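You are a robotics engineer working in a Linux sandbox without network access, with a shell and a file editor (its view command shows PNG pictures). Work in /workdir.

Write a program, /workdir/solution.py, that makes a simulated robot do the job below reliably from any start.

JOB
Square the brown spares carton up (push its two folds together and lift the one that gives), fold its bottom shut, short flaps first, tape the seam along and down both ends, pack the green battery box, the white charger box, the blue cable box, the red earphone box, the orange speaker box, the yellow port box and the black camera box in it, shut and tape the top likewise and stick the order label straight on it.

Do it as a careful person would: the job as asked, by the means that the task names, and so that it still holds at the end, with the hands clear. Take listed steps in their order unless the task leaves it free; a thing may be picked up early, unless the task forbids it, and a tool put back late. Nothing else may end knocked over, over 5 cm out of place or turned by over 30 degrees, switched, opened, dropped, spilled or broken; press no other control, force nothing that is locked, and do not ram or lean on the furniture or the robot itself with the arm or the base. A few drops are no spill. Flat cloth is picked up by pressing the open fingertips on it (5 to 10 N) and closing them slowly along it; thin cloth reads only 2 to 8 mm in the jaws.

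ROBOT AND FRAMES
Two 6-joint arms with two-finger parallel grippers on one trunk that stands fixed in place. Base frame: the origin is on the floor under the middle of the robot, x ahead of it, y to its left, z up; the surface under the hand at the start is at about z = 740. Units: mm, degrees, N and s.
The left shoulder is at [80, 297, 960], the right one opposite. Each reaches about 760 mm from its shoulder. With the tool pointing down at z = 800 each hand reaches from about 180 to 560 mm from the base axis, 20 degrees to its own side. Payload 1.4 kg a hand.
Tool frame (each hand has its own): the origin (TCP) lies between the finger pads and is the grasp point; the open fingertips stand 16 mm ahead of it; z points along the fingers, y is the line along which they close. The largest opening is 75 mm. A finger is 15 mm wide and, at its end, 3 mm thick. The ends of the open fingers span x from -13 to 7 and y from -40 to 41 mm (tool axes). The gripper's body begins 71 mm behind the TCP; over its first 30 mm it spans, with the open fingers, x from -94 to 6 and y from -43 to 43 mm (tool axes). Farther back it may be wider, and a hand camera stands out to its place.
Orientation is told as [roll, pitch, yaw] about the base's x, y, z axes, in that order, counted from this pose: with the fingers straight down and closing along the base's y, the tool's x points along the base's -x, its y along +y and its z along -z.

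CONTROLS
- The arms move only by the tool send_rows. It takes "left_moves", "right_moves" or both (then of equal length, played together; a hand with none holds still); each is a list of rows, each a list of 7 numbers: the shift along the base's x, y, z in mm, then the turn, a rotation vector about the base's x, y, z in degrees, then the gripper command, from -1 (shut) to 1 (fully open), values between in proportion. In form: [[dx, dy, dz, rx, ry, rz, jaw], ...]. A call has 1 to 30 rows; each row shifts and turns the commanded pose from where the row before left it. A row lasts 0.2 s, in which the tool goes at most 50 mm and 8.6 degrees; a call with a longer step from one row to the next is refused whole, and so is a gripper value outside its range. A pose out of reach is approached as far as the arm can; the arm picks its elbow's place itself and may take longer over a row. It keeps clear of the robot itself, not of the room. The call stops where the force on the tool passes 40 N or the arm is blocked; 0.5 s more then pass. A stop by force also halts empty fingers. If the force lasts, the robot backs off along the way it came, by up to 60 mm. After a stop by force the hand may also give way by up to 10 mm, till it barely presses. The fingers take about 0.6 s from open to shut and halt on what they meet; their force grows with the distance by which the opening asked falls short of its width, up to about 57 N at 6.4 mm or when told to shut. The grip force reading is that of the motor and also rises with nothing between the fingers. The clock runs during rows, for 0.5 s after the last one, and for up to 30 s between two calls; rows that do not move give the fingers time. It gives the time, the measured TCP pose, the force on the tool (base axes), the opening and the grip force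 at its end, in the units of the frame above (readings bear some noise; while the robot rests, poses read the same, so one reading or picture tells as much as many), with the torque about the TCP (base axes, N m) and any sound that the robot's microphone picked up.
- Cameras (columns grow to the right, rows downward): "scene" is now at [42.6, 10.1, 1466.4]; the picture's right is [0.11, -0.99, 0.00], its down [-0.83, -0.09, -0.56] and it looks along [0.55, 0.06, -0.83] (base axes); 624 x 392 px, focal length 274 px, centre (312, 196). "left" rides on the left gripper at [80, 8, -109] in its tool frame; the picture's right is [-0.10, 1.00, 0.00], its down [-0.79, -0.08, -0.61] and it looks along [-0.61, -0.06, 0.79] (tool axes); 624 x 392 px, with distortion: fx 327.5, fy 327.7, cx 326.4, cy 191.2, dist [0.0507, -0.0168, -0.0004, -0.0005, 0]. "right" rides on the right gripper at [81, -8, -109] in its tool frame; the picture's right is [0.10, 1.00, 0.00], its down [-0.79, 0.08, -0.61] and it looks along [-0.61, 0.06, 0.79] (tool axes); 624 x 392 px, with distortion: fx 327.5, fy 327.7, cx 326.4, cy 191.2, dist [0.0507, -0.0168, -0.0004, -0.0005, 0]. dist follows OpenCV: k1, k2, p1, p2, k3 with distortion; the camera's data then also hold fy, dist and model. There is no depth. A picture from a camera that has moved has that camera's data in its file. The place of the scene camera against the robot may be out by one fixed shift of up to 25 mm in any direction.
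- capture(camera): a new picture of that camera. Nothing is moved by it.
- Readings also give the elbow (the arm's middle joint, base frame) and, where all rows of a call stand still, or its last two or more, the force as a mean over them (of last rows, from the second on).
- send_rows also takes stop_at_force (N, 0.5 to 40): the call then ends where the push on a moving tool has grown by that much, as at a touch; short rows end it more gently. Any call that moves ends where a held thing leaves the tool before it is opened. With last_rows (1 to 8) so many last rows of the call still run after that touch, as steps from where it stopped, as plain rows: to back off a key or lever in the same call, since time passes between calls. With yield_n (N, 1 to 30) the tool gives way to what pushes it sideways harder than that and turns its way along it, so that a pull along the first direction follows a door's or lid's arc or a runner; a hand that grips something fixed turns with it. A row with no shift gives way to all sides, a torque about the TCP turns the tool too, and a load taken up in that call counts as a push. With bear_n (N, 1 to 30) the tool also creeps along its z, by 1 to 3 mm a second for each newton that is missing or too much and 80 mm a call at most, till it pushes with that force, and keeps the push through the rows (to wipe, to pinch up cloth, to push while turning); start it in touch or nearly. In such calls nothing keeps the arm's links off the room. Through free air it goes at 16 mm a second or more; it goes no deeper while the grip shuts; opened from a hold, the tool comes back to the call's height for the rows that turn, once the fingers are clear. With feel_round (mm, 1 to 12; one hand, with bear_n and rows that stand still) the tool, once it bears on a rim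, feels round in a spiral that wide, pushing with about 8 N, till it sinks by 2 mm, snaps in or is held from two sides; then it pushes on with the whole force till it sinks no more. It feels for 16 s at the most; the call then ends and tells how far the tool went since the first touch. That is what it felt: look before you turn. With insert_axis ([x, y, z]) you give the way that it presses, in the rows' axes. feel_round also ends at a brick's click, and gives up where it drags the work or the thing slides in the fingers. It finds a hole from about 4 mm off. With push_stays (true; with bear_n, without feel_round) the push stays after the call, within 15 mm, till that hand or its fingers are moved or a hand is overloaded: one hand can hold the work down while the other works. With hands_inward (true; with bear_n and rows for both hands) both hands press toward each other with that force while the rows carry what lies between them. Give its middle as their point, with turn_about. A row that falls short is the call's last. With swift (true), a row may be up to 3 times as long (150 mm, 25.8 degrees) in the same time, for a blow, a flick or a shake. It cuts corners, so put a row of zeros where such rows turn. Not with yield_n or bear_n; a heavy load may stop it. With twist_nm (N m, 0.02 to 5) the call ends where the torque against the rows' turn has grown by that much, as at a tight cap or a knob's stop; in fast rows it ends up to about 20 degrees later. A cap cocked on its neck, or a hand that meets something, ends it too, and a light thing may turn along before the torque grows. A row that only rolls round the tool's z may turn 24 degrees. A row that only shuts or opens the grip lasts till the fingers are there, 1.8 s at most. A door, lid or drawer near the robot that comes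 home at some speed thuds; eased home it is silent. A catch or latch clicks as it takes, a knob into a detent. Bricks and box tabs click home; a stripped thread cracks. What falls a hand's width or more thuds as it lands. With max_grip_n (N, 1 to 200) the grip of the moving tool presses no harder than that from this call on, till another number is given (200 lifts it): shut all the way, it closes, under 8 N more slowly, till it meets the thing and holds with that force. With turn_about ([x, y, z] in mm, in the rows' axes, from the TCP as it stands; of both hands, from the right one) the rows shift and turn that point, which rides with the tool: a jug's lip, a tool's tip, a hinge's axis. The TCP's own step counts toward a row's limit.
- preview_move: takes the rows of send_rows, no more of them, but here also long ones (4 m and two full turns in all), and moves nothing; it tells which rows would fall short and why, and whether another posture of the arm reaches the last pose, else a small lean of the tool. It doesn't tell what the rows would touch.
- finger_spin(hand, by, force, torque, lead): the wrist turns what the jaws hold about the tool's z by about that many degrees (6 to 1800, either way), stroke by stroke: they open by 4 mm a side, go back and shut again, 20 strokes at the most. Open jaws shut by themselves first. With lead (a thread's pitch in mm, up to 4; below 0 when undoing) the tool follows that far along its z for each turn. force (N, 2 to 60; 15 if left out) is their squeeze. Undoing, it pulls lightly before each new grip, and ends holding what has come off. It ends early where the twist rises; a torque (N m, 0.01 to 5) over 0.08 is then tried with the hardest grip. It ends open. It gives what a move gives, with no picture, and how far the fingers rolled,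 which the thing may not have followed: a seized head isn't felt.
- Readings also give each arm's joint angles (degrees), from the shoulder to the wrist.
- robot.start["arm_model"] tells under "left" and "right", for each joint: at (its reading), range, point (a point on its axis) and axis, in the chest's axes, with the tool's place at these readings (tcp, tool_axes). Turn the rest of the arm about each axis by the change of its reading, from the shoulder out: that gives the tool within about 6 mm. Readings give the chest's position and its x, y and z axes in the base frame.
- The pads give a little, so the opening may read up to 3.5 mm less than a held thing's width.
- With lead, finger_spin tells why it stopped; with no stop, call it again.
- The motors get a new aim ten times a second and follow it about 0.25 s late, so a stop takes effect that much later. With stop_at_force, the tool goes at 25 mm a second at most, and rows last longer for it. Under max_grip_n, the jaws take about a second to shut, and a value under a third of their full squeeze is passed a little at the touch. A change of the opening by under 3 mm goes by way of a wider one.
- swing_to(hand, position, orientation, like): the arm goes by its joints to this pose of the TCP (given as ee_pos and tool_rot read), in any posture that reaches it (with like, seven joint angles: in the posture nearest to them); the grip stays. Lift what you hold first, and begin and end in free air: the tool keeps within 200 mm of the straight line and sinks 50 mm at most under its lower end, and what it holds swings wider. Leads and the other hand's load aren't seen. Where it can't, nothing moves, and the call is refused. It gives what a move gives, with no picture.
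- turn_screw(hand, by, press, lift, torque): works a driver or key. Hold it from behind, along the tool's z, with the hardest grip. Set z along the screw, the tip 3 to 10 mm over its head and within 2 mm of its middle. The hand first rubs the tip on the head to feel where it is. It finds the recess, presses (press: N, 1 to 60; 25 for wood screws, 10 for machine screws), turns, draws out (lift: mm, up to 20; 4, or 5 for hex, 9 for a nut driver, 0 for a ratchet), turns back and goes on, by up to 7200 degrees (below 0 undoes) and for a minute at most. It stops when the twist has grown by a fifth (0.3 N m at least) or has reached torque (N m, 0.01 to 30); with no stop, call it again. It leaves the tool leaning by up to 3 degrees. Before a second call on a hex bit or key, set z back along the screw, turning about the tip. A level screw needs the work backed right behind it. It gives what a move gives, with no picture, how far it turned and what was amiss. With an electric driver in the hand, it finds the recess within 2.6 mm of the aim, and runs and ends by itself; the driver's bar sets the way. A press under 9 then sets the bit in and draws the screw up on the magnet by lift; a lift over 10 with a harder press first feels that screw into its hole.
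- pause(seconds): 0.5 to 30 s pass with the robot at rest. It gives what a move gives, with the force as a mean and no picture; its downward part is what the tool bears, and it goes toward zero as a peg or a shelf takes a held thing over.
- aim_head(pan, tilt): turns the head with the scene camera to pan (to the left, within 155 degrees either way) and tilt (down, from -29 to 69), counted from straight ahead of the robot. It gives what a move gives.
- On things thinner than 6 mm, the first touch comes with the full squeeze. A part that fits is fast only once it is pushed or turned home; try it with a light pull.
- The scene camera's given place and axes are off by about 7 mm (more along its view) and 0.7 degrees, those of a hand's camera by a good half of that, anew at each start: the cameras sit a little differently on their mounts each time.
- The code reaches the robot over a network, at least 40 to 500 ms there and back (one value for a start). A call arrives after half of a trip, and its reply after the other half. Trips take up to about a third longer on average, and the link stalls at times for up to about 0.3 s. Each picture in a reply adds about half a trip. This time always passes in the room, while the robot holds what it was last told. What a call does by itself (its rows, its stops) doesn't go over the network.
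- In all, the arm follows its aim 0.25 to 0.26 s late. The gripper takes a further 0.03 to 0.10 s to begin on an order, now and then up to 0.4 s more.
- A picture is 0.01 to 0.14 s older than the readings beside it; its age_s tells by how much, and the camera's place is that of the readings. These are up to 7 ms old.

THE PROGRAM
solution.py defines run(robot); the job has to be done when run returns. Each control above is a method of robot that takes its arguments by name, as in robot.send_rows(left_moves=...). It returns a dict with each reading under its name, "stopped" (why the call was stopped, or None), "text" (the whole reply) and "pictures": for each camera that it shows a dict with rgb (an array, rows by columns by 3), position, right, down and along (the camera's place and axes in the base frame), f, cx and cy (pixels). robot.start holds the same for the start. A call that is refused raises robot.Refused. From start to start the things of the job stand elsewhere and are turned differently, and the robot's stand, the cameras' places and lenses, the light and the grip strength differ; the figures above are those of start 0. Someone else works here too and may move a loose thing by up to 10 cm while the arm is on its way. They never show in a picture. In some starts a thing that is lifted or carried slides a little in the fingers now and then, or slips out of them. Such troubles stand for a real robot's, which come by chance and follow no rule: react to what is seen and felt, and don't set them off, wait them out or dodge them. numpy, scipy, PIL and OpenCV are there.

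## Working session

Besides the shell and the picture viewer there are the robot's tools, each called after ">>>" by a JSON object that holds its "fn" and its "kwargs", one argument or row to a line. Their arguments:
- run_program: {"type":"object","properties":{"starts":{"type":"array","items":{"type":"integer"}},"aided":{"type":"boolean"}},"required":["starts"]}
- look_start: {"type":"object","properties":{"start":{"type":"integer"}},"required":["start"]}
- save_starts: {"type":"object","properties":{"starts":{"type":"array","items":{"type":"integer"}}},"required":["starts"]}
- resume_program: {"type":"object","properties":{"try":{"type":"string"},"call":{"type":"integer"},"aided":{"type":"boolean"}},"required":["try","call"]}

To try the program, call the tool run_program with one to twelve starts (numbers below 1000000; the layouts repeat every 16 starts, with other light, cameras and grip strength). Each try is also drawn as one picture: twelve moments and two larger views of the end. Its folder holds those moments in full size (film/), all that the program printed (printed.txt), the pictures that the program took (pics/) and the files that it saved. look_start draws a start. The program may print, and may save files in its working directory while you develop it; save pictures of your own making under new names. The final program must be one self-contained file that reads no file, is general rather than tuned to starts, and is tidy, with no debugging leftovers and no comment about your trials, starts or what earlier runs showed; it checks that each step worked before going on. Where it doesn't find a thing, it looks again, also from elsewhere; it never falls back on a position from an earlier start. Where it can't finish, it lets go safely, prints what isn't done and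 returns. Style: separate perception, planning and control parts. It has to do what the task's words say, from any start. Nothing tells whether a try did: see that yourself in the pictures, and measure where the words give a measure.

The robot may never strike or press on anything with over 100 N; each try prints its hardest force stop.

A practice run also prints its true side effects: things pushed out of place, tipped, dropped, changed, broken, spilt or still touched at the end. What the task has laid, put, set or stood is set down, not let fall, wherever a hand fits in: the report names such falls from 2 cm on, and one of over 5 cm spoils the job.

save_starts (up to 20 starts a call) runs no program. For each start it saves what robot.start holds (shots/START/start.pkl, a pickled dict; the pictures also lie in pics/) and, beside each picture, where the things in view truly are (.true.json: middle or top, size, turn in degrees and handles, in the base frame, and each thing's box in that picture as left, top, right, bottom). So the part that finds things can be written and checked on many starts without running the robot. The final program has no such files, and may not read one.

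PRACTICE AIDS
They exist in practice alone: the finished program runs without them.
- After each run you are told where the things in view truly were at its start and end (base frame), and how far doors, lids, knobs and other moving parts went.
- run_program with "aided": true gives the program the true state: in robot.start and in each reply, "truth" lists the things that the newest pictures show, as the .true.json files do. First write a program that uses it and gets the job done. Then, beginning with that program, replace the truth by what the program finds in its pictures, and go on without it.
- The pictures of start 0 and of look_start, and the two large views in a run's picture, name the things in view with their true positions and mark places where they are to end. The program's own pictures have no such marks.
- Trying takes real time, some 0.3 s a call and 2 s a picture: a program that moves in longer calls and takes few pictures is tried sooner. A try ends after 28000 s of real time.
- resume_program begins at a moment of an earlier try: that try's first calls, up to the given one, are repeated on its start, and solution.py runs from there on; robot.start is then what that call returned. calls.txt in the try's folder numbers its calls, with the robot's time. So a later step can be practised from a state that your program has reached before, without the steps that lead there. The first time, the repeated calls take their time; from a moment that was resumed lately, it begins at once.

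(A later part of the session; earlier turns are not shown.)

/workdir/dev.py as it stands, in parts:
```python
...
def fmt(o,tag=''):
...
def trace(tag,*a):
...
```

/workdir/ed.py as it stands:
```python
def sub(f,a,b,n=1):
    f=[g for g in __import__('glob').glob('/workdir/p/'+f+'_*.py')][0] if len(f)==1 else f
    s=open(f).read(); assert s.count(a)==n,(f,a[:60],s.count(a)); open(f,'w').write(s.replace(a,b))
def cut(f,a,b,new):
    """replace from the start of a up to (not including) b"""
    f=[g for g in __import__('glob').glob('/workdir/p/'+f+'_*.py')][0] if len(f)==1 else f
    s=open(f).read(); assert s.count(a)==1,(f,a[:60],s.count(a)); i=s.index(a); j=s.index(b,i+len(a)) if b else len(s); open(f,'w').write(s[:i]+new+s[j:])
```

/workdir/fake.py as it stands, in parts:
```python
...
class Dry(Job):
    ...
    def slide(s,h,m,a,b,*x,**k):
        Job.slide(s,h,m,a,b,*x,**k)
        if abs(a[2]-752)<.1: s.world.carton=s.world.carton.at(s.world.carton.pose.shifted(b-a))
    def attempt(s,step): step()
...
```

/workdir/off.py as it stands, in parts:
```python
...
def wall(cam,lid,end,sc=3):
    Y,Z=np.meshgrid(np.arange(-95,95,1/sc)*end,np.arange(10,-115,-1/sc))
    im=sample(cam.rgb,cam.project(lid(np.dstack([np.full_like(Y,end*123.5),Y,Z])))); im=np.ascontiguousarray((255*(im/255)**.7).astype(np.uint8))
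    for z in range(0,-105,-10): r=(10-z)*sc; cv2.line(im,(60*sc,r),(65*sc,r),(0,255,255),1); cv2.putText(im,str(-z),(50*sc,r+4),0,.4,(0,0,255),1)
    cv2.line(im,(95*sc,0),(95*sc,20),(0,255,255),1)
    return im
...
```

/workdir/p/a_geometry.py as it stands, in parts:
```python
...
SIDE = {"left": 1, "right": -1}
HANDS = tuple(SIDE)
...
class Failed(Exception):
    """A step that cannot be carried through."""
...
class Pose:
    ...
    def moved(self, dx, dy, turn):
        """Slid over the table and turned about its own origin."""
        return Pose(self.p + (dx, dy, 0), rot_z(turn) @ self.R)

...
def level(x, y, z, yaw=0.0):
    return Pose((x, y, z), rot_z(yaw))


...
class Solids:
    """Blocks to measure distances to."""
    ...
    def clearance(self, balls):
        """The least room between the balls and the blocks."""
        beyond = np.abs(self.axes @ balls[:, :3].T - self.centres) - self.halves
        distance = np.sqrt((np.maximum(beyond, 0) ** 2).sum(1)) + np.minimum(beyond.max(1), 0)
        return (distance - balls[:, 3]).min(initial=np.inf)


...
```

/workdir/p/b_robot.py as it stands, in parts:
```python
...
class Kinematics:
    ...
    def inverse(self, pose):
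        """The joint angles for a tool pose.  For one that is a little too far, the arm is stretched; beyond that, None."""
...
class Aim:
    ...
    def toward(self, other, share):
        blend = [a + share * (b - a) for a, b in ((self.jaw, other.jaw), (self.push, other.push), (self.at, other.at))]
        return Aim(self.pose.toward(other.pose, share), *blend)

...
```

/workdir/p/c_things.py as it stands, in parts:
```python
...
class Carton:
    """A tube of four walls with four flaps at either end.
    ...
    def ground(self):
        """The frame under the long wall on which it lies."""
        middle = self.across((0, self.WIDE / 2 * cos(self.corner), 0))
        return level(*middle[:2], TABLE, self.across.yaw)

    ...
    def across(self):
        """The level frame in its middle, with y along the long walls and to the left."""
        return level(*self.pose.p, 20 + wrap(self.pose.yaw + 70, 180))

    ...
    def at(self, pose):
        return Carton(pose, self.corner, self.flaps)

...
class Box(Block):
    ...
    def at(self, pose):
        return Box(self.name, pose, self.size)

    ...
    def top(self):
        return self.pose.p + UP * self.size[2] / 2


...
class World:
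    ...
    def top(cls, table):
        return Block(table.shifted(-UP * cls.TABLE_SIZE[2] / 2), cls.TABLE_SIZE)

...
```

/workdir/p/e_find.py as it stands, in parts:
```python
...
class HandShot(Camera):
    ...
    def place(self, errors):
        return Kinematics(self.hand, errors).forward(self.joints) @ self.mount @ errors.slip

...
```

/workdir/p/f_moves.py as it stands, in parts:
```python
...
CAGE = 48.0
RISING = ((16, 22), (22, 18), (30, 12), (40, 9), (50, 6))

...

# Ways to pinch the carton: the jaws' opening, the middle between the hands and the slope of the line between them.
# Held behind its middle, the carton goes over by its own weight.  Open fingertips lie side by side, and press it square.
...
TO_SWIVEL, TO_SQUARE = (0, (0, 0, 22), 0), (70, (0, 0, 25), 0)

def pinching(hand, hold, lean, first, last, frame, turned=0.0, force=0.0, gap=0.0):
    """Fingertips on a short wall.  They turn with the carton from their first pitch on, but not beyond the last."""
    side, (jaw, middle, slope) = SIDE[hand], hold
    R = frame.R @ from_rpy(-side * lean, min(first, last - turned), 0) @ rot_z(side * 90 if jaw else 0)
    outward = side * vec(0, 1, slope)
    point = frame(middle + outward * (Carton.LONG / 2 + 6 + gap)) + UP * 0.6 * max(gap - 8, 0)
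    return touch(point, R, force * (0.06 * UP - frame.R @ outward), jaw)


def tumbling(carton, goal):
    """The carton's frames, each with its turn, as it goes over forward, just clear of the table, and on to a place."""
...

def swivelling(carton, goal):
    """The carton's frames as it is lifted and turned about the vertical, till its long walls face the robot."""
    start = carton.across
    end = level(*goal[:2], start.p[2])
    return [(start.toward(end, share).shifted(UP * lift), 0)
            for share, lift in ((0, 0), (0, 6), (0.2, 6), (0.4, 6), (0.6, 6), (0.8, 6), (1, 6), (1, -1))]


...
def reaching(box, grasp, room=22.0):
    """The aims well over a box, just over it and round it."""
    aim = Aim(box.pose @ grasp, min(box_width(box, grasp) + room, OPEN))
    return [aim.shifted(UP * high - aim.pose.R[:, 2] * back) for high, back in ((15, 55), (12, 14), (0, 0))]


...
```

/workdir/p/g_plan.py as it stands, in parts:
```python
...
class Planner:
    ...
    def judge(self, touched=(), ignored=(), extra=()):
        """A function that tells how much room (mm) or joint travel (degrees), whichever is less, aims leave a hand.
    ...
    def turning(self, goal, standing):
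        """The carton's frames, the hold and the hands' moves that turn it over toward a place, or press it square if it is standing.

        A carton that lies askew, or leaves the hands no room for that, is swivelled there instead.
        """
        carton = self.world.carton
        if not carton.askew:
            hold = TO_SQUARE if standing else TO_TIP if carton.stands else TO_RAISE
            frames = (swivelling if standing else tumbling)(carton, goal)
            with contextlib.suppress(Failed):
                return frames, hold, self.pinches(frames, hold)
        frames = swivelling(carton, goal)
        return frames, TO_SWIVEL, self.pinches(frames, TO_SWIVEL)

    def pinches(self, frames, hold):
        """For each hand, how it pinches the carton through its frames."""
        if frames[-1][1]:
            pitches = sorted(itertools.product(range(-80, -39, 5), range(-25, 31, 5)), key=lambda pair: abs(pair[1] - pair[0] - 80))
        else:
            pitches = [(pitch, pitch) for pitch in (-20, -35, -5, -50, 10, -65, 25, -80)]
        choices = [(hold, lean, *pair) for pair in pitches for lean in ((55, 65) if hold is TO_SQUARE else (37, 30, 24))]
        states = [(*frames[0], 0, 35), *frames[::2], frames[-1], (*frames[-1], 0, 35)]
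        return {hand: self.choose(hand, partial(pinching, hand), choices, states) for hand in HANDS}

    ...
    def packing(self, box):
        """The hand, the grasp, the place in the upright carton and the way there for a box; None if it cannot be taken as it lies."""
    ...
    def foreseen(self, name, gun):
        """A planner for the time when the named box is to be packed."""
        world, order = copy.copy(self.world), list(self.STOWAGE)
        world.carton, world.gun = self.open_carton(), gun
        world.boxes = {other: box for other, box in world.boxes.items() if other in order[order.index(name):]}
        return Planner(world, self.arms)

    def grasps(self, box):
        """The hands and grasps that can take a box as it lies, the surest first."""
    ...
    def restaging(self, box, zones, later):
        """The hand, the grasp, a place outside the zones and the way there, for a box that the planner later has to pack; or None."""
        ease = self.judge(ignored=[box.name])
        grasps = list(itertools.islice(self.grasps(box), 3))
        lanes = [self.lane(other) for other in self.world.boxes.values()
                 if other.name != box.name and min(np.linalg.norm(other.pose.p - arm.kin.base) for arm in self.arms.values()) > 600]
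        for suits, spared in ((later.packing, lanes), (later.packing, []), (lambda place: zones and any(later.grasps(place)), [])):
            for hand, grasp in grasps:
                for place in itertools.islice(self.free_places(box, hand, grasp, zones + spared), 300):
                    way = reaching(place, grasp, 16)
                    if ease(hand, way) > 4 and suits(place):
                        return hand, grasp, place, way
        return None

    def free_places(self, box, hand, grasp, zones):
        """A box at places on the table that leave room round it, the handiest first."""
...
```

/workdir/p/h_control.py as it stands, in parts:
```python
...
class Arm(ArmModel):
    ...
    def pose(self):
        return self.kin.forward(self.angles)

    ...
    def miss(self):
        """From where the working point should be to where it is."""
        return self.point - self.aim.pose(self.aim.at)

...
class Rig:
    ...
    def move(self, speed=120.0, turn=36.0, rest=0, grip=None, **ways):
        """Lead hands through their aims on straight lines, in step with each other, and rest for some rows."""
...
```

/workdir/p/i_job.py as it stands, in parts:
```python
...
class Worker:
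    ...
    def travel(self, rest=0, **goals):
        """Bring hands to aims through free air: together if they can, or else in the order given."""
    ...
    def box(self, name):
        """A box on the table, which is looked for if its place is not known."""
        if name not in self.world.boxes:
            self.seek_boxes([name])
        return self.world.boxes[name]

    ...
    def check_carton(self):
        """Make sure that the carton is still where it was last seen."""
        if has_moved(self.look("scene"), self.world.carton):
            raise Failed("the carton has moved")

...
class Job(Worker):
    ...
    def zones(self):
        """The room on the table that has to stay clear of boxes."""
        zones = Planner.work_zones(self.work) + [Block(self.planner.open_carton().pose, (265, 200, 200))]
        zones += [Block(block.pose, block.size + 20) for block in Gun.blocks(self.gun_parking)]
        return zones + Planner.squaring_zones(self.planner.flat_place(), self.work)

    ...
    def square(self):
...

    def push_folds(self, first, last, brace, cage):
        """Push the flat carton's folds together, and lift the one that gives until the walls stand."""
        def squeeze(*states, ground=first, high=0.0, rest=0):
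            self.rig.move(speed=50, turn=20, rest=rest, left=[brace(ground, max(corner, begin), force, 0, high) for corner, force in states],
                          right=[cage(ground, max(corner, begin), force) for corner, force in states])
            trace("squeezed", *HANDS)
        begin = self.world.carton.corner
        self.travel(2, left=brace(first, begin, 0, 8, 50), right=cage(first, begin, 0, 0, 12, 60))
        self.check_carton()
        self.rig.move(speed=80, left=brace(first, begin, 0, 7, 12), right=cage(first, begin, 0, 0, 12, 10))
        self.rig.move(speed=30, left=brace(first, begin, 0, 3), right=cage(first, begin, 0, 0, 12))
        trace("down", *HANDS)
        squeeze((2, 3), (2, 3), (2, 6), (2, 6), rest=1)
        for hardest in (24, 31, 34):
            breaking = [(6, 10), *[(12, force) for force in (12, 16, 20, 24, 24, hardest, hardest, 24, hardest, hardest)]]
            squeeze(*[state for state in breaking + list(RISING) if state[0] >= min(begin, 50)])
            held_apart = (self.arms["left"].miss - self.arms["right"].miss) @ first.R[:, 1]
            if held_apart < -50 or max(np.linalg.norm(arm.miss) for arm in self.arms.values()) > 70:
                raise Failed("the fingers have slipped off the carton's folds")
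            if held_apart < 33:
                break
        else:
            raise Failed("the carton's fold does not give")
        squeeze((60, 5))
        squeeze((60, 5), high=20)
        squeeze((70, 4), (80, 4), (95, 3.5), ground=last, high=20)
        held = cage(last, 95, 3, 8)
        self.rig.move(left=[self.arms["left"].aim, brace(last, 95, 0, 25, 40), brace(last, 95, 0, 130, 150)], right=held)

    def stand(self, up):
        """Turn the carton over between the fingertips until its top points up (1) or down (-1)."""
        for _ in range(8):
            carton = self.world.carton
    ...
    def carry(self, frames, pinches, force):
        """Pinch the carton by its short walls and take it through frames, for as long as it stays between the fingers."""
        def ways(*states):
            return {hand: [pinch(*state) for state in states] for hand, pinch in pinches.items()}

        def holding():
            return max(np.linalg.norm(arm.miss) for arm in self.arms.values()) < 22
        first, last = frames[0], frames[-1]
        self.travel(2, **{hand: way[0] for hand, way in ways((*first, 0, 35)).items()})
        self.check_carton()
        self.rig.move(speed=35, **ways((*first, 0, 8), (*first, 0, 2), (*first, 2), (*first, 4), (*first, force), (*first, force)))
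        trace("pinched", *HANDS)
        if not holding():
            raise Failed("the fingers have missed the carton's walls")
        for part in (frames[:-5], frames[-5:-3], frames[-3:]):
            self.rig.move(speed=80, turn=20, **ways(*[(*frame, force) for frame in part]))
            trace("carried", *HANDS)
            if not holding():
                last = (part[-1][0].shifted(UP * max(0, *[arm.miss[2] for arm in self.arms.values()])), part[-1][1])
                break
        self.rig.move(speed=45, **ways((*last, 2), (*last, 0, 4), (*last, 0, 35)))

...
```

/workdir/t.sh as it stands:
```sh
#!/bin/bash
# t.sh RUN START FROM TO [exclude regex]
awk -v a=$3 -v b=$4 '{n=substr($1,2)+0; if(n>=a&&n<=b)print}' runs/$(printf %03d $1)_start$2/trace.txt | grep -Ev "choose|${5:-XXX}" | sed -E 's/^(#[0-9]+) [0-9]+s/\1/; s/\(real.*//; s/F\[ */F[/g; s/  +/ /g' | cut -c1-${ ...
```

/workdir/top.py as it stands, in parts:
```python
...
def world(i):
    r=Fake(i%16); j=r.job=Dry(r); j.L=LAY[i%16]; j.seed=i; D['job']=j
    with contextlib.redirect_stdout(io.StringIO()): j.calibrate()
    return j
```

```bash
cd /workdir && sed -i 's/abs(a\[2\]-752)<.1/abs(a[2]-746)<.1/' fake.py && cat > e1.py <<'E'
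from ed import *
cut('i','    def push_folds(self','        squeeze((60, 5))\n','''    def push_folds(self, first, last, brace, cage):
        """Push the flat carton's folds together, and lift the one that gives until the walls stand."""
        def squeeze(*states, ground=first, high=0.0, rest=0):
            states = [(max(corner, begin), force) for corner, force in states]
            self.rig.move(speed=50, turn=20, rest=rest, left=[brace(ground, *state, 0, high) for state in states],
                          right=[cage(ground, *state, 0, 0, np.interp(state[0], (12, 30), (raised, 0))) for state in states])
            trace("squeezed", raised, *HANDS)
        begin, raised = self.world.carton.corner, 3.5
        self.travel(2, left=brace(first, begin, 0, 8, 50), right=cage(first, begin, 0, 0, 12, 60))
        self.check_carton()
        self.rig.move(speed=80, left=brace(first, begin, 0, 7, 12), right=cage(first, begin, 0, 0, 12, 12))
        # The fold gives most easily to a push near its top.
        for correction in range(4):
            self.rig.move(speed=30, left=brace(first, begin, 0, 3), right=cage(first, begin, 0, 0, 12, raised))
            squeeze((2, 3), (2, 3), (2, 6), (2, 6), rest=2)
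            too_high = raised + self.arms["right"].miss[2] - 4.2
            if abs(too_high) < 1.5 or begin > 8 or correction == 3:
                break
            self.rig.move(speed=50, left=[brace(first, begin, 2), brace(first, begin, 0, 3)],
                          right=[cage(first, begin, force, 0, gap, raised) for force, gap in ((2, 0), (0, 12))])
            raised = np.clip(raised - 0.8 * too_high, -1, 10)
        for hardest in (21, 25):
            breaking = [(6, 10), *[(12, force) for force in (12, 15, 18, 18, hardest, hardest, hardest, hardest)]]
            squeeze(*[state for state in breaking + list(RISING) if state[0] >= min(begin, 50)])
            held_apart = (self.arms["left"].miss - self.arms["right"].miss) @ first.R[:, 1]
            if held_apart < -50 or max(np.linalg.norm(arm.miss) for arm in self.arms.values()) > 70:
                raise Failed("the fingers have slipped off the carton's folds")
            if held_apart < 33:
                break
        else:
            raise Failed("the carton's fold does not give")
''')
sub('f','RISING = ((16, 22), (22, 18)','RISING = ((16, 20), (22, 17)')
E
PYTHONPATH=. python3 e1.py; cat ed.py; grep -n -A8 'fold does not give' p/i_job.py; OMP_NUM_THREADS=1 timeout 550 python3 fake.py 3,7,11,15 'WARN|failed' 2>&1 | head -30
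```

```text
def sub(f,a,b,n=1):
    f=[g for g in __import__('glob').glob('/workdir/p/'+f+'_*.py')][0] if len(f)==1 else f
    s=open(f).read(); assert s.count(a)==n,(f,a[:60],s.count(a)); open(f,'w').write(s.replace(a,b))
def cut(f,a,b,new):
    """replace from the start of a up to (not including) b"""
    f=[g for g in __import__('glob').glob('/workdir/p/'+f+'_*.py')][0] if len(f)==1 else f
    s=open(f).read(); assert s.count(a)==1,(f,a[:60],s.count(a)); i=s.index(a); j=s.index(b,i+len(a)) if b else len(s); open(f,'w').write(s[:i]+new+s[j:])
427:            raise Failed("the carton's fold does not give")
428-        squeeze((60, 5))
429-        squeeze((60, 5), high=20)
430-        squeeze((70, 4), (80, 4), (95, 3.5), ground=last, high=20)
431-        held = cage(last, 95, 3, 8)
432-        self.rig.move(left=[self.arms["left"].aim, brace(last, 95, 0, 25, 40), brace(last, 95, 0, 130, 150)], right=held)
433-
434-    def stand(self, up):
435-        """Turn the carton over between the fingertips until its top points up (1) or down (-1)."""
7(7) 20:WARN arms 5 | 20:WARN arms 5 | 20:WARN arms 5
```

```bash
cd /workdir && cat off.py | head -40; cat w36.py | head -30; cat p/c_things.py
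```

```text
# offline access to logged runs: cams(run) -> {call: Camera(.name,.truth)}, states(run) -> {step:(call,job)}
from plib import *
import plib
FIRST=0;LAST=99;SNAP={};SKIP=();LIMIT=1e9
_s=open('/workdir/dev.py').read().replace('def trace(','def trace_dev(').replace('Worker.look=look','')
exec(_s,plib.__dict__)
from plib import *
def cams(run):
    out={}
    for n,fn,kw,r in load(run):
        if fn=='capture': last=r
        elif fn=='camera':
            c=Camera(last['pictures'][kw['name']]); c.pose=thaw(kw['pose']); c.tint=kw['tint']; c.free=cv2.imdecode(kw['free'],0).astype(np.float32); c.name=kw['name']
            c.truth={t['name'].replace('brown spares ',''):t for t in last.get('truth') or []}; out[n]=c
    return out
def states(run):
    out={}
    for n,fn,kw,r in load(run,False):
        if fn=='state': j=revive(kw['job'],None); j.gauge=kw['gauge']; j.call=n; out[kw['step']]=j
    return out
def wall(cam,lid,end,sc=3):
    Y,Z=np.meshgrid(np.arange(-95,95,1/sc)*end,np.arange(10,-115,-1/sc))
    im=sample(cam.rgb,cam.project(lid(np.dstack([np.full_like(Y,end*123.5),Y,Z])))); im=np.ascontiguousarray((255*(im/255)**.7).astype(np.uint8))
    for z in range(0,-105,-10): r=(10-z)*sc; cv2.line(im,(60*sc,r),(65*sc,r),(0,255,255),1); cv2.putText(im,str(-z),(50*sc,r+4),0,.4,(0,0,255),1)
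    cv2.line(im,(95*sc,0),(95*sc,20),(0,255,255),1)
    return im
def lidview(cam,lid,sc=2):
    X,Y=np.meshgrid(np.arange(-140,140,1/sc),np.arange(95,-95,-1/sc))
    im=sample(cam.rgb,cam.project(lid(np.dstack([X,Y,0*X])))); return np.ascontiguousarray((255*(im/255)**.7).astype(np.uint8))
from off import *
j=states('55_46')[3]; P=j.planner; w=j.world
print(w.gun.p,w.gun.yaw,w.carton.ground.p,w.table.p,w.board.p,{n:b.pose.p[:2].round().tolist() for n,b in w.boxes.items()})
for aside in (0,35,65,95):
  first=w.carton.ground@Pose((0,aside,0)); last=first@Pose((0,-np.clip(first.p[1]+20,0,70),0))
  for ig in ([],['gun']):
    ease=P.judge(ignored=["carton",*ig,*Box.SIZES])
    print(aside,ig,*[[round(ease('right',[a])) for a in (caging(*c, first, 2, 0, 0, 12), caging(*c, first, 60),caging(*c, last, 95), caging(*c, last, 140))] for c in ((-20,24),(-32,24),(-42,18))])
# ======================================================================================================
# Models of the things
# ======================================================================================================

class Carton:
    """A tube of four walls with four flaps at either end.

    Its frame sits in the middle of the tube, with x along the long walls and z along the tube.  The flap
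    angles (0 straight on, 90 shut) are those of the +z end and then of the -z end, each in the order
    +x, -x (short flaps), +y, -y (long flaps).  The corner angle is 90 once the tube is square.
    """

    LONG, WIDE, HIGH, CARD, FLAP, SLOT = 240.0, 170.0, 101.0, 3.5, 85.0, 7.0
    LID, FLAT = (HIGH + CARD) / 2, 2.2

    def __init__(self, pose, corner=90.0, flaps=np.zeros(8)):
        self.pose, self.corner, self.flaps = pose, corner, np.array(flaps, float)

    @classmethod
    def lying(cls, ground, corner, flaps=np.zeros(8)):
        """On one long wall, whose middle is at the frame ground, with the tube along that frame's x."""
        middle = (0, -cls.WIDE / 2 * cos(corner), cls.CARD + cls.WIDE / 2 * sin(corner))
        return cls(ground @ Pose(middle, axes_along((1, 0, 0), (0, 1, 0))), corner, flaps)

    @property
    def ground(self):
        """The frame under the long wall on which it lies."""
        middle = self.across((0, self.WIDE / 2 * cos(self.corner), 0))
        return level(*middle[:2], TABLE, self.across.yaw)

    @property
    def across(self):
        """The level frame in its middle, with y along the long walls and to the left."""
        return level(*self.pose.p, 20 + wrap(self.pose.yaw + 70, 180))

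    @property
    def lid(self):
        """The level frame on its upper end as that would be when shut, with x along the seam and to the right."""
        return self.across.moved(0, 0, -90).shifted(UP * self.LID)

    @property
    def stands(self):
        """Whether it is on one of its ends."""
        return abs(self.pose.R[2, 2]) > 0.5

    @property
    def askew(self):
        """Whether its long walls are far from facing the robot."""
        return abs(self.across.yaw) > 28

    @property
    def upper(self):
        """Which of the flaps are those of its upper end."""
        return slice(0, 4) if self.pose.R[2, 2] > 0 else slice(4, 8)

    def at(self, pose):
        return Carton(pose, self.corner, self.flaps)

    def folded(self, *upper):
        carton = self.at(self.pose)
        carton.flaps[self.upper] = upper
        return carton

    def on_table(self):
        return self.at(self.pose.shifted(UP * (TABLE - np.vstack(self.parts())[:, 2].min())))

    def panels(self):
        """The four walls and then the eight flaps."""
        across = vec(-cos(self.corner), sin(self.corner), 0) * self.WIDE / 2
        along = vec(self.LONG / 2, 0, 0)
        short, long = (self.WIDE, self.HIGH / 2 - self.CARD), (self.LONG, self.HIGH / 2)
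        sides = [(along, 90 - self.corner, *short), (-along, 270 - self.corner, *short), (across, 90, *long), (-across, -90, *long)]
        walls, flaps = [], [None] * 8
        for k, (middle, outward, width, hinge) in enumerate(sides):
            wall = self.pose @ Pose(middle, rot_z(outward))
            walls.append(Block(wall @ Pose((self.CARD / 2, 0, 0)), (self.CARD, width, 2 * hinge)))
            for index, end in ((k, 1), (k + 4, -1)):
                bend = rot_y(-end * self.flaps[index])
                centre = (self.CARD / 2, 0, end * hinge) + bend[:, 2] * end * self.FLAP / 2
                flaps[index] = Block(wall @ Pose(centre, bend), (self.CARD, width - self.SLOT, self.FLAP))
        return walls + flaps

    def parts(self):
        return [panel.corners for panel in self.panels()]

    def creases(self):
        """The ends of the creases and slots that show on the upper side of the flat carton."""
        panels = self.panels()
        short, long = panels[0], panels[2]
        lines = [wall.pose(wall.size / 2 * [(1, -0.95, end), (1, 0.95, end)]) for wall in (short, long) for end in (-1, 1)]
        return lines + [short.pose(short.size / 2 * [(1, 1, 0.1 * end), (1, 1, 2.7 * end)]) for end in (-1, 1)]


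class Box(Block):
    """One of the boxes to be packed, with x along its long side."""

    SIZES = {"green": (72, 54, 18), "white": (62, 46, 34), "blue": (76, 40, 24), "red": (58, 52, 28),
             "orange": (56, 44, 26), "yellow": (52, 42, 20), "black": (48, 38, 22)}

    def __init__(self, name, pose, size=None):
        super().__init__(pose, self.SIZES[name] if size is None else size)
        self.name = name

    def at(self, pose):
        return Box(self.name, pose, self.size)

    @property
    def top(self):
        return self.pose.p + UP * self.size[2] / 2


class Gun:
    """The tape gun.  Lying on its side, its x runs from the handle to the roller and its z is up."""

    LYING, HANDLE, WEIGHT = 29.0, 24.0, 4.1
    ROLLER, MASS_CENTRE = vec(140, -57, 0), vec(15, -10, -4)

    @staticmethod
    def blocks(pose):
        """The handle, the roll and the head."""
        return [span(pose, (-155, -27), (-30, -6), (-14, 14)), span(pose, (-21, 87), (-49, 59), (-29, 27)),
                span(pose, (70, 165), (-72, -20), (-29, 29))]

    @classmethod
    def parts(cls, pose):
        """The coloured parts: the handle and the roll."""
        roll = [(33 + 54 * cos(a), 5 + 54 * sin(a), z) for a in range(0, 360, 15) for z in (-24, 24)]
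        return [cls.blocks(pose)[0].corners, pose(roll)]


class Label:
    """The order label, with x along it, from the end that stands out of its feeder."""

    SIZE, FEEDER_HIGH = vec(114, 76, 0.4), 75.0

    @classmethod
    def parts(cls, pose):
        return [Block(pose, cls.SIZE).corners]

    @classmethod
    def feeder(cls, pose):
        return span(pose, (-35, 90), (-62, 62), (-cls.FEEDER_HIGH, -1))


class World:
    """What is known of the work place.  The table's frame is on its top, the board's under the middle of its foot.

    The boxes that are packed are placed in the frame of the carton's lid.  Those that are missed were not where they had been seen.
    """

    TABLE_SIZE = vec(650, 1000, 24)
    PLATE = span(Pose(), (-100, 166), (-400, 400), (775, 876))

    def __init__(self):
        self.table = self.board = self.gun = self.feeder = self.carton = None
        self.boxes, self.packed, self.missed = {}, {}, []

    @classmethod
    def top(cls, table):
        return Block(table.shifted(-UP * cls.TABLE_SIZE[2] / 2), cls.TABLE_SIZE)

    @classmethod
    def tiles(cls, table):
        """The room in which boxes may lie on the table, in small parts."""
        xs, ys = (np.linspace(-size / 2, size / 2, 7) for size in cls.TABLE_SIZE[:2])
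        return [span(table, x, y, (0, 35)).corners for x in zip(xs, xs[1:]) for y in zip(ys, ys[1:])]

    def on_table(self, points):
        """How far points keep from the table's edge."""
        return (self.TABLE_SIZE[:2] / 2 - np.abs(self.table.inv()(points)[..., :2])).min()

    @staticmethod
    def leaflet(board, high=300):
        return span(board @ Pose(R=rot_y(36)), (0, 4), (-210, 210), (0, high))

    def room(self):
        """All that stands fast, but for the table: the robot's plate, post and shoulders, the walls and the cupboard."""
        blocks = [self.PLATE, span(Pose(), (-100, -28), (-37, 37), (860, 1500))]
        blocks += [span(Pose(Kinematics(hand).base), (-50, 48), (-50, 50), (-85, 55)) for hand in HANDS]
        if self.table is not None:
            blocks += [span(self.table, (-900, 900), (-900, -497), (-700, 1500)), span(self.table, (-150, 900), (520, 1500), (-700, 70)),
                       span(self.table, (-150, 900), (720, 1500), (0, 220)), self.leaflet(self.board)]
        return blocks

    def obstacles(self, *but):
        """Everything that a hand has to keep clear of, but for the things named."""
        groups = {name: [box] for name, box in self.boxes.items()}
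        groups["table"] = [span(Pose(), (0, 1200), (-900, 900), (0, TABLE))] if self.table is None else [self.top(self.table)]
        groups["gun"] = [] if self.gun is None else Gun.blocks(self.gun)
        groups["feeder"] = [] if self.feeder is None else [Label.feeder(self.feeder)]
        groups["carton"] = [] if self.carton is None else self.carton.panels()
        return self.room() + [block for name, blocks in groups.items() if name not in but for block in blocks]
```

```bash
cd /workdir && cat > w36.py <<'E'
from off import *
for run in ('63_39','55_39'):
  j=states(run)[3]; P=j.planner; w=j.world
  print(j.work.p,j.work.yaw,w.carton.ground.p,w.table.p,w.board.p,{n:b.pose.p[:2].round().tolist() for n,b in w.boxes.items()})
  Z=j.zones(); box=w.boxes['white']; later=P.foreseen('white',j.gun_parking)
  print('zones',[round(Solids([z]).clearance(box.balls)) for z in Z])
  G=list(itertools.islice(P.grasps(box),3)); print('grasps',[(h,g.R[:,2].round(2),g.yaw) for h,g in G], 'later',len(list(later.grasps(box))))
  ease=P.judge(ignored=['white'])
  for h,g in G:
    F=list(itertools.islice(P.free_places(box,h,g,Z),300)); E=[p for p in F if ease(h,reaching(p,g,16))>4]
    print(len(F),len(E),sum(bool(later.packing(p)) for p in E[:40]))
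E
OMP_NUM_THREADS=1 timeout 300 python3 w36.py; ./t.sh 55 39 2 4 'choose|route' | cut -c1-220 | head -50
```

```text
[493.3 -20.  740. ] -32.0 [526.4 -87.  740. ] [ 678.3 -187.6  740. ] [ 803.5 -121.3  740. ] {'green': [552.0, 221.0], 'blue': [725.0, -106.0], 'red': [428.0, 224.0], 'orange': [675.0, 182.0], 'white': [385.0, 126.0], 'black': [744.0, 30.0], 'yellow': [383.0, -595.0]}
zones [-7, -2, 10, 12, 6, -22, -4, -22, 501, 376, 325, 11, -1, 111]
grasps [('left', array([ 0.,  0., -1.]), 180.0), ('left', array([ 0.,  0., -1.]), -7.016709298534876e-15), ('left', array([ 0.,  0., -1.]), 89.99999999999999)] later 3
30 0 0
30 0 0
28 0 0
[493.3 -20.  740. ] -32.0 [526.6 -87.  740. ] [ 678.3 -187.7  740. ] [ 803.4 -121.2  740. ] {'green': [552.0, 221.0], 'blue': [725.0, -106.0], 'red': [427.0, 224.0], 'orange': [677.0, 183.0], 'white': [385.0, 126.0], 'black': [744.0, 30.0], 'yellow': [384.0, -596.0]}
zones [-7, -2, 10, 12, 6, -22, -5, -22, 501, 376, 326, 11, -1, 111]
grasps [('left', array([ 0.,  0., -1.]), 180.0), ('left', array([ 0.,  0., -1.]), -7.016709298534876e-15), ('left', array([ 0.,  0., -1.]), 89.99999999999999)] later 3
29 0 0
29 0 0
28 0 0
```

```bash
cd /workdir && cat > w36.py <<'E'
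from off import *
for run in ('63_39',):
  j=states(run)[3]; P=j.planner; w=j.world
  Z=j.zones(); box=w.boxes['white']; later=P.foreseen('white',j.gun_parking)
  G=list(itertools.islice(P.grasps(box),3))
  ease=P.judge(ignored=['white'])
  for h,g in G[:1]:
    for p in list(itertools.islice(P.free_places(box,h,g,Z),300))[::5]: print(p.pose.p.round(),[round(ease(h,[a])) for a in reaching(p,g,16)])
E
OMP_NUM_THREADS=1 timeout 300 python3 w36.py; ls runs/055_start39 runs/063_start39/pics | head -30; cat t.sh
```

```text
[618. 283. 757.] [-111, -111, -111]
[632. 283. 757.] [-111, -111, -111]
[605. 283. 757.] [-111, -111, -111]
[646. 283. 757.] [-111, -111, -111]
[687. 282. 757.] [-111, -111, -111]
[673. 282. 757.] [-111, -111, -111]
runs/055_start39:
calls.txt
film
film.png
log.pkl
pics
printed.txt
solution.py
trace.txt

runs/063_start39/pics:
000_left.json
000_left.png
000_right.json
000_right.png
000_scene.json
000_scene.png
004_scene.json
004_scene.png
007_left.json
007_left.png
009_left.json
009_left.png
012_left.json
012_left.png
014_left.json
014_left.png
018_left.json
018_left.png
021_left.json
#!/bin/bash
# t.sh RUN START FROM TO [exclude regex]
awk -v a=$3 -v b=$4 '{n=substr($1,2)+0; if(n>=a&&n<=b)print}' runs/$(printf %03d $1)_start$2/trace.txt | grep -Ev "choose|${5:-XXX}" | sed -E 's/^(#[0-9]+) [0-9]+s/\1/; s/\(real.*//; s/F\[ */F[/g; s/  +/ /g' | cut -c1-${W:-220}
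```

View /workdir/runs/063_start39/film.png

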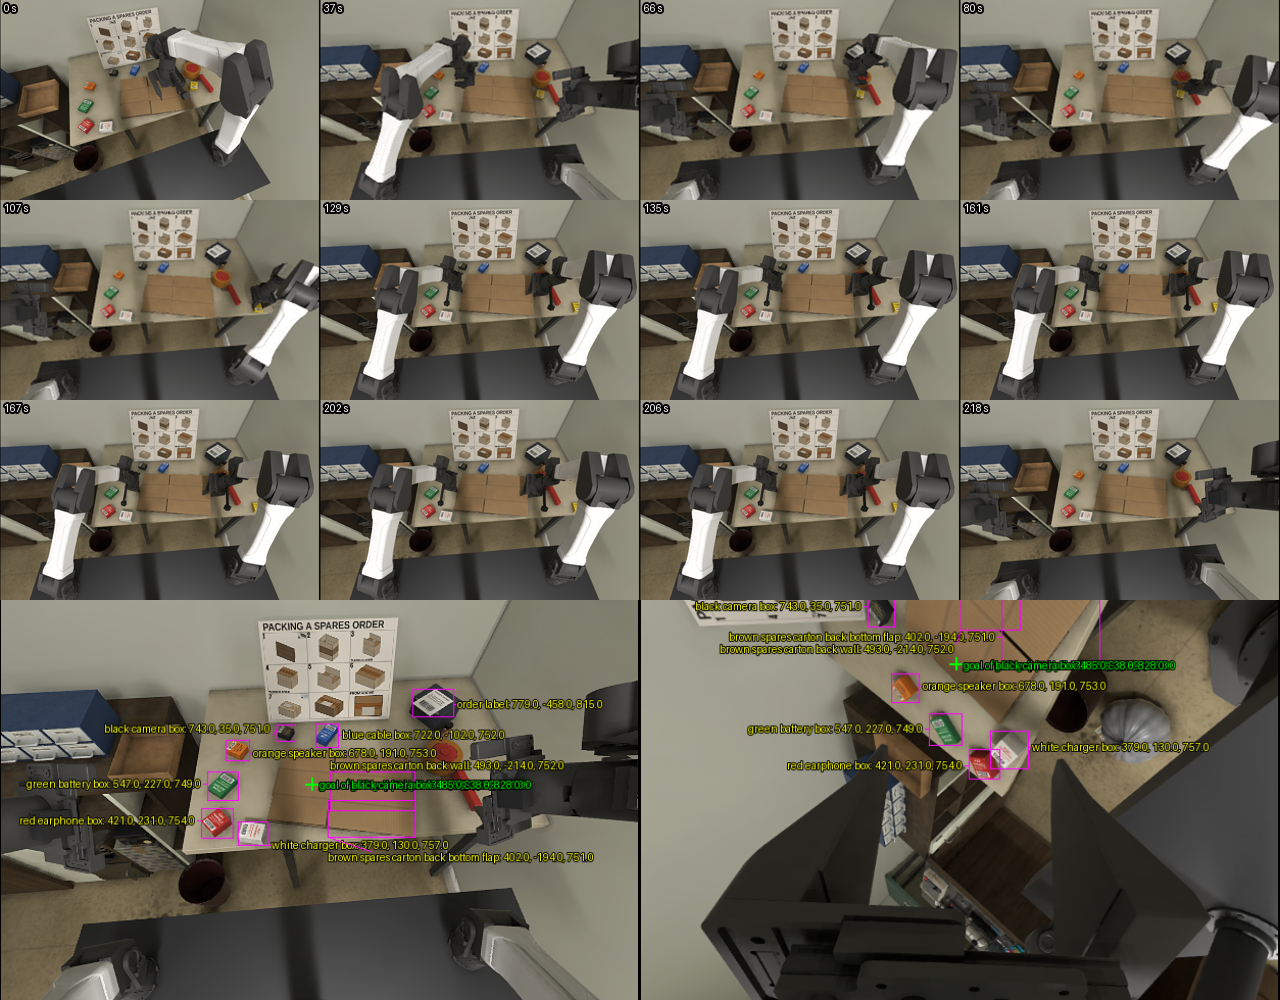

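```bash
cd /workdir && cat > e1.py <<'E'
from ed import *
sub('g','''        grasps = list(itertools.islice(self.grasps(box), 3))
''','''        by_pitch = itertools.groupby(self.grasps(box), lambda found: round(found[1].R[2, 2], 2))
        grasps = [found for _, alike in itertools.islice(by_pitch, 4) for found in itertools.islice(alike, 3)]
''')
E
PYTHONPATH=. python3 e1.py; cat > w36.py <<'E'
from off import *
j=states('63_39')[3]; P=j.planner; w=j.world
Z=j.zones(); box=w.boxes['white']; later=P.foreseen('white',j.gun_parking)
t=time.process_time(); r=P.restaging(box,Z,later); print(r and (r[0],r[1].R[:,2],r[2].pose.p),time.process_time()-t)
E
OMP_NUM_THREADS=1 timeout 300 python3 w36.py; grep -n "== 8" runs/055_start36/trace.txt; W=200 ./t.sh 55 36 170 260 'stroke|long|!!' | tail -22; grep choose runs/055_start36/trace.txt | tail -3
```

```text
('left', array([ 0.5,  0. , -0.9]), array([618.5, 282.7, 757. ])) 0.425177717
134:#228 556s == 8 stand the carton upright (real 403 cpu 10)
#183 taped (1.00 0.80 1.00)
#183 taping 18 0.34 24 (38 -20)
#185 carton 1 0.87 0.75 [400,-51,876] h-22 Z[0,0,-1] a90 f[90,90,90,90] TRUE e[2,-3,-1] r[0,0,0] a87 bb90 fb90 lb90
#190 held L(miss[-2,-7,6] F[2.1 -0.2 -14.7] w37.9)
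#193 gun 2 0.70 0.78 [325,-390,769]/81(e-2,4,0/2)
#195 took R(miss[0,-2,-1] F[0.1 0.8 -0.7] w21.8) 24
#215 route right -6
#219 put R(miss[-1,-1,0] F[0. 0.8 -0.3] w21.8)
#226 carton 3 0.88 0.54 [399,-49,876] h-22 Z[0,0,-1] a88 f[90,90,90,90] TRUE e[0,-1,-1] r[0,0,0] a87 bb90 fb90 lb90 rb91
#228 taped (1.00 1.00 1.00)
#228 == 8 stand the carton upright 
#228 failed the left hand has no room for its move
#236 carton 3 0.87 0.48 [399,-47,876] h-23 Z[0,0,-1] a87 f[90,90,90,90] TRUE e[0,1,-1] r[0,0,0] a87 bb90 fb90 lb90 rb91
#237 gun 1 0.63 0.91 [323,-385,769]/82(e-3,6,0/2)
#237 failed the left hand has no room for its move
#245 carton 3 0.88 0.52 [399,-48,876] h-22 Z[0,0,-1] a87 f[90,90,90,90] TRUE e[0,-1,-1] r[0,0,0] a87 bb90 fb90 lb90 rb91
#246 gun 1 0.63 0.90 [323,-385,769]/82(e-3,5,0/3)
#246 failed the left hand has no room for its move
#254 carton 3 0.88 0.51 [399,-49,876] h-22 Z[0,0,-1] a87 f[90,90,90,90] TRUE e[0,-1,-1] r[0,0,0] a87 bb90 fb90 lb90 rb91
#255 gun 1 0.63 0.92 [323,-385,769]/82(e-3,6,0/2)
#255 failed the left hand has no room for its move
#260 end real 435 cpu 12
#237 568s choose left pinching ((0 (0 0 22) 0) 24 10 10) -25
#246 580s choose left pinching ((0 (0 0 22) 0) 24 10 10) -25
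#255 593s choose left pinching ((0 (0 0 22) 0) 24 10 10) -26
```

```bash
cd /workdir && cat > w36.py <<'E'
from off import *
j=states('55_36')[8]; P=j.planner; w=j.world
print(j.work.p,j.work.yaw,w.table.p,[a.errors.offset for a in j.arms.values()])
fr=swivelling(w.carton,j.work.p); ease=P.judge(ignored=['carton'])
for h in HANDS:
 kin=j.arms[h].kin
 for lean in (37,24,15):
  for pitch in (-35,-20,-5,10):
    st=[(*fr[0],0,35),fr[0],fr[4],fr[-1],(*fr[-1],0,35)]
    A=[pinching(h,TO_SWIVEL,lean,pitch,pitch,*s) for s in st]
    print(h,lean,pitch,[round(ease(h,[a])) for a in A],kin.inverse(A[0].pose))
E
OMP_NUM_THREADS=1 timeout 300 python3 w36.py; grep -H " work " runs/055_*/trace.txt runs/063_*/trace.txt | cut -c1-100
```

```text
[408. -50. 740.] -23.0 [ 518.4 -128.3  740. ] [array([-1. ,  0. ,  0.7,  2.1, -1.1, -0.8]), array([-0.3, -0.5,  0.4, -1.5, -0.8,  2.6])]
left 37 -35 [-37, -29, 31, 46, 46] [ 78.    9.5 114.4  54.9 140.2 133.7]
left 37 -20 [-31, -25, 38, 59, 57] [ 73.2  -1.6 125.   39.9 130.4 128.3]
left 37 -5 [-29, -24, 45, 49, 43] [ 67.  -10.8 135.   26.8 118.6 125.7]
left 37 10 [-28, -24, 52, 30, 23] [ 59.7 -17.5 144.5  14.4 104.9 125.4]
left 24 -35 [-40, -35, 44, 50, 49] [ 74.2  17.4 100.8  69.9 131.4 137.5]
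left 24 -20 [-33, -28, 51, 60, 56] [ 68.9   5.8 112.1  54.8 121.6 130.3]
left 24 -5 [-28, -24, 55, 40, 36] [ 62.1  -3.7 122.8  41.6 109.4 125.2]
left 24 10 [-25, -22, 46, 20, 16] [ 54.  -10.5 132.6  29.4  94.9 122.2]
left 15 -35 [-42, -37, 53, 55, 53] [ 71.4  23.2  91.3  79.1 125.5 138.7]
left 15 -20 [-33, -29, 51, 54, 50] [ 65.8  11.7 103.2  64.2 115.8 130.5]
left 15 -5 [-27, -23, 43, 34, 31] [ 58.9   2.4 114.1  51.1 103.6 124. ]
left 15 10 [-22, 1, 34, 13, 10] [ 50.8  -4.1 124.   39.4  89.2 119.3]
right 37 -35 [-111, -111, 40, 46, 48] None
right 37 -20 [-111, -111, 17, 52, 46] None
right 37 -5 [-111, -111, -29, 34, 26] None
right 37 10 [-111, -111, -111, 14, 7] None
right 24 -35 [-111, -111, 52, 46, 48] None
right 24 -20 [-111, -111, 28, 52, 46] None
right 24 -5 [-111, -111, 2, 31, 26] None
right 24 10 [-111, -111, -111, 11, 5] None
right 15 -35 [-111, 14, 57, 48, 49] None
right 15 -20 [-111, -111, 33, 49, 45] None
right 15 -5 [-111, -111, 7, 29, 24] None
right 15 10 [-111, -111, -111, 8, 4] None
runs/055_start34/trace.txt:#34 75s work [439,20,740] -29 14
runs/055_start34/trace.txt:#34 75s == 2 clear the place of work (real 51 cpu 3)
runs/055_start35/trace.txt:#39 94s work [420,-20,740] -27 24
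runs/055_start35/trace.txt:#39 94s == 2 clear the place of work (real 60 cpu 3)
runs/055_start36/trace.txt:#34 77s work [408,-50,740] -23 2
runs/055_start36/trace.txt:#34 77s == 2 clear the place of work (real 53 cpu 3)
runs/055_start37/trace.txt:#34 68s work [420,-20,740] -27 24
runs/055_start37/trace.txt:#34 68s == 2 clear the place of work (real 50 cpu 3)
runs/055_start39/trace.txt:#34 71s work [493,-20,740] -32 14
runs/055_start39/trace.txt:#34 71s == 2 clear the place of work (real 50 cpu 3)
runs/055_start40/trace.txt:#34 73s work [420,20,740] -27 24
runs/055_start40/trace.txt:#34 73s == 2 clear the place of work (real 51 cpu 3)
runs/055_start41/trace.txt:#34 72s work [436,-20,740] -29 20
runs/055_start41/trace.txt:#34 72s == 2 clear the place of work (real 48 cpu 3)
runs/055_start43/trace.txt:#34 72s work [420,-10,740] -31 9
runs/055_start43/trace.txt:#34 72s == 2 clear the place of work (real 50 cpu 3)
runs/055_start44/trace.txt:#34 69s work [420,-20,740] -27 24
runs/055_start44/trace.txt:#34 69s == 2 clear the place of work (real 48 cpu 3)
runs/055_start45/trace.txt:#34 71s work [428,-20,740] -28 24
runs/055_start45/trace.txt:#34 71s == 2 clear the place of work (real 51 cpu 3)
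runs/055_start46/trace.txt:#34 68s work [420,-20,740] -27 24
runs/055_start46/trace.txt:#34 68s == 2 clear the place of work (real 48 cpu 3)
runs/055_start47/trace.txt:#34 74s work [420,-20,740] -27 24
runs/055_start47/trace.txt:#34 74s == 2 clear the place of work (real 50 cpu 3)
runs/063_start34/trace.txt:#34 75s work [439,20,740] -29 14
runs/063_start34/trace.txt:#34 75s == 2 clear the place of work (real 56 cpu 3)
runs/063_start36/trace.txt:#34 77s work [420,-20,740] -31 2
runs/063_start36/trace.txt:#34 77s == 2 clear the place of work (real 61 cpu 4)
runs/063_start37/trace.txt:#34 68s work [420,-20,740] -27 24
runs/063_start37/trace.txt:#34 68s == 2 clear the place of work (real 51 cpu 3)
runs/063_start39/trace.txt:#34 71s work [493,-20,740] -32 14
runs/063_start39/trace.txt:#34 71s == 2 clear the place of work (real 62 cpu 3)
runs/063_start44/trace.txt:#34 69s work [420,-20,740] -27 24
runs/063_start44/trace.txt:#34 69s == 2 clear the place of work (real 57 cpu 3)
runs/063_start46/trace.txt:#34 68s work [420,-20,740] -27 24
runs/063_start46/trace.txt:#34 68s == 2 clear the place of work (real 52 cpu 3)
```

```bash
cd /workdir && cat > e1.py <<'E'
from ed import *
cut('f','# Ways to pinch the carton','def pinching','''# Ways to pinch the carton: the jaws' opening, the middle between the hands, and the length and the slope of the line between them.
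# Held behind its middle, the carton goes over by its own weight.  Open fingertips lie side by side, and press it square.
TO_RAISE, TO_TIP = (0, (-28, 0, 0), Carton.LONG, -0.04), (0, (-40, 0, -8), Carton.LONG, 0)
TO_SWIVEL, TO_SQUARE = (0, (0, 0, 22), Carton.LONG, 0), (70, (0, 0, 25), Carton.LONG, 0)
BY_LONG_WALLS = (0, (0, 0, 22), Carton.WIDE, 0)


''')
sub('f','"""Fingertips on a short wall.','"""Fingertips on a wall.')
sub('f','side, (jaw, middle, slope) = SIDE[hand], hold','side, (jaw, middle, length, slope) = SIDE[hand], hold')
sub('f','outward * (Carton.LONG / 2 + 6 + gap)','outward * (length / 2 + 6 + gap)')
cut('f','def swivelling','    return [(start.toward(end','''def swivelling(start, goal, yaw=0.0):
    """A level frame of the carton as that is lifted and turned about the vertical, on its way to a place."""
    end = level(*goal[:2], start.p[2], yaw)
''')
cut('g','        A carton that lies askew','    def pinches','''        A carton that lies askew, or leaves the hands no room for that, is swivelled there instead: if need be, by its long walls first.
        """
        carton = self.world.carton
        ways = [(swivelling(carton.across, goal), TO_SWIVEL)]
        if not carton.askew:
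            ways.insert(0, (ways[0][0], TO_SQUARE) if standing else (tumbling(carton, goal), TO_TIP if carton.stands else TO_RAISE))
        elif carton.stands:
            quarter = math.copysign(90, carton.across.yaw)
            ways.append((swivelling(carton.across.moved(0, 0, -quarter), goal, -quarter / 2), BY_LONG_WALLS))
        for frames, hold in ways:
            with contextlib.suppress(Failed):
                return frames, hold, self.pinches(frames, hold)
        raise Failed("the hands have no room to turn the carton")

''')
sub('i','Pinch the carton by its short walls and take it','Pinch the carton by two walls and take it')
E
PYTHONPATH=. python3 e1.py; cat > w36.py <<'E'
from off import *
j=states('55_36')[8]; P=j.planner; w=j.world
plib.trace=lambda *a:print(*[fmt(x) for x in a])
c=w.carton
for t in (0,20,50,70):
  w.carton=c.at(c.pose.moved(0,0,t))
  f,h,p=P.turning(j.work.p,False); print(w.carton.across.yaw,h,f[0][0].yaw,f[-1][0].yaw)
E
OMP_NUM_THREADS=1 timeout 300 python3 w36.py;  OMP_NUM_THREADS=1 timeout 500 python3 fake.py 16:48 'WARN|failed' 2>&1 | head -30
```

```text
choose left pinching ((0 (0 0 22) 240 0) 24 10 10) -25
choose left pinching ((0 (0 0 22) 170 0) 37 -35 -35) 20
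choose right pinching ((0 (0 0 22) 170 0) 37 -20 -20) 28
67.10589084126411 (0, (0, 0, 22), 170.0, 0) -22.894109158735887 -45.0
choose left pinching ((0 (0 0 22) 240 0) 24 25 25) -58
choose left pinching ((0 (0 0 22) 170 0) 37 -35 -35) 20
choose right pinching ((0 (0 0 22) 170 0) 37 -20 -20) 28
87.10589084126411 (0, (0, 0, 22), 170.0, 0) -2.8941091587358856 -45.0
choose left pinching ((0 (0 0 22) 240 0) 30 -65 -65) 20
choose right pinching ((0 (0 0 22) 240 0) 37 -20 -20) 18
-62.894109158735894 (0, (0, 0, 22), 240.0, 0) -62.894109158735894 3.660199662911967e-16
choose left pinching ((0 (0 0 22) 240 0) 37 -35 -35) 18
choose right pinching ((0 (0 0 22) 240 0) 37 -20 -20) 23
-42.89410915873589 (0, (0, 0, 22), 240.0, 0) -42.89410915873589 7.478608366144272e-15
20(4) 4:WARN limit -0 right body
39(7) 20:WARN arms 5 | 20:WARN arms 5 | 20:WARN arms 5
```

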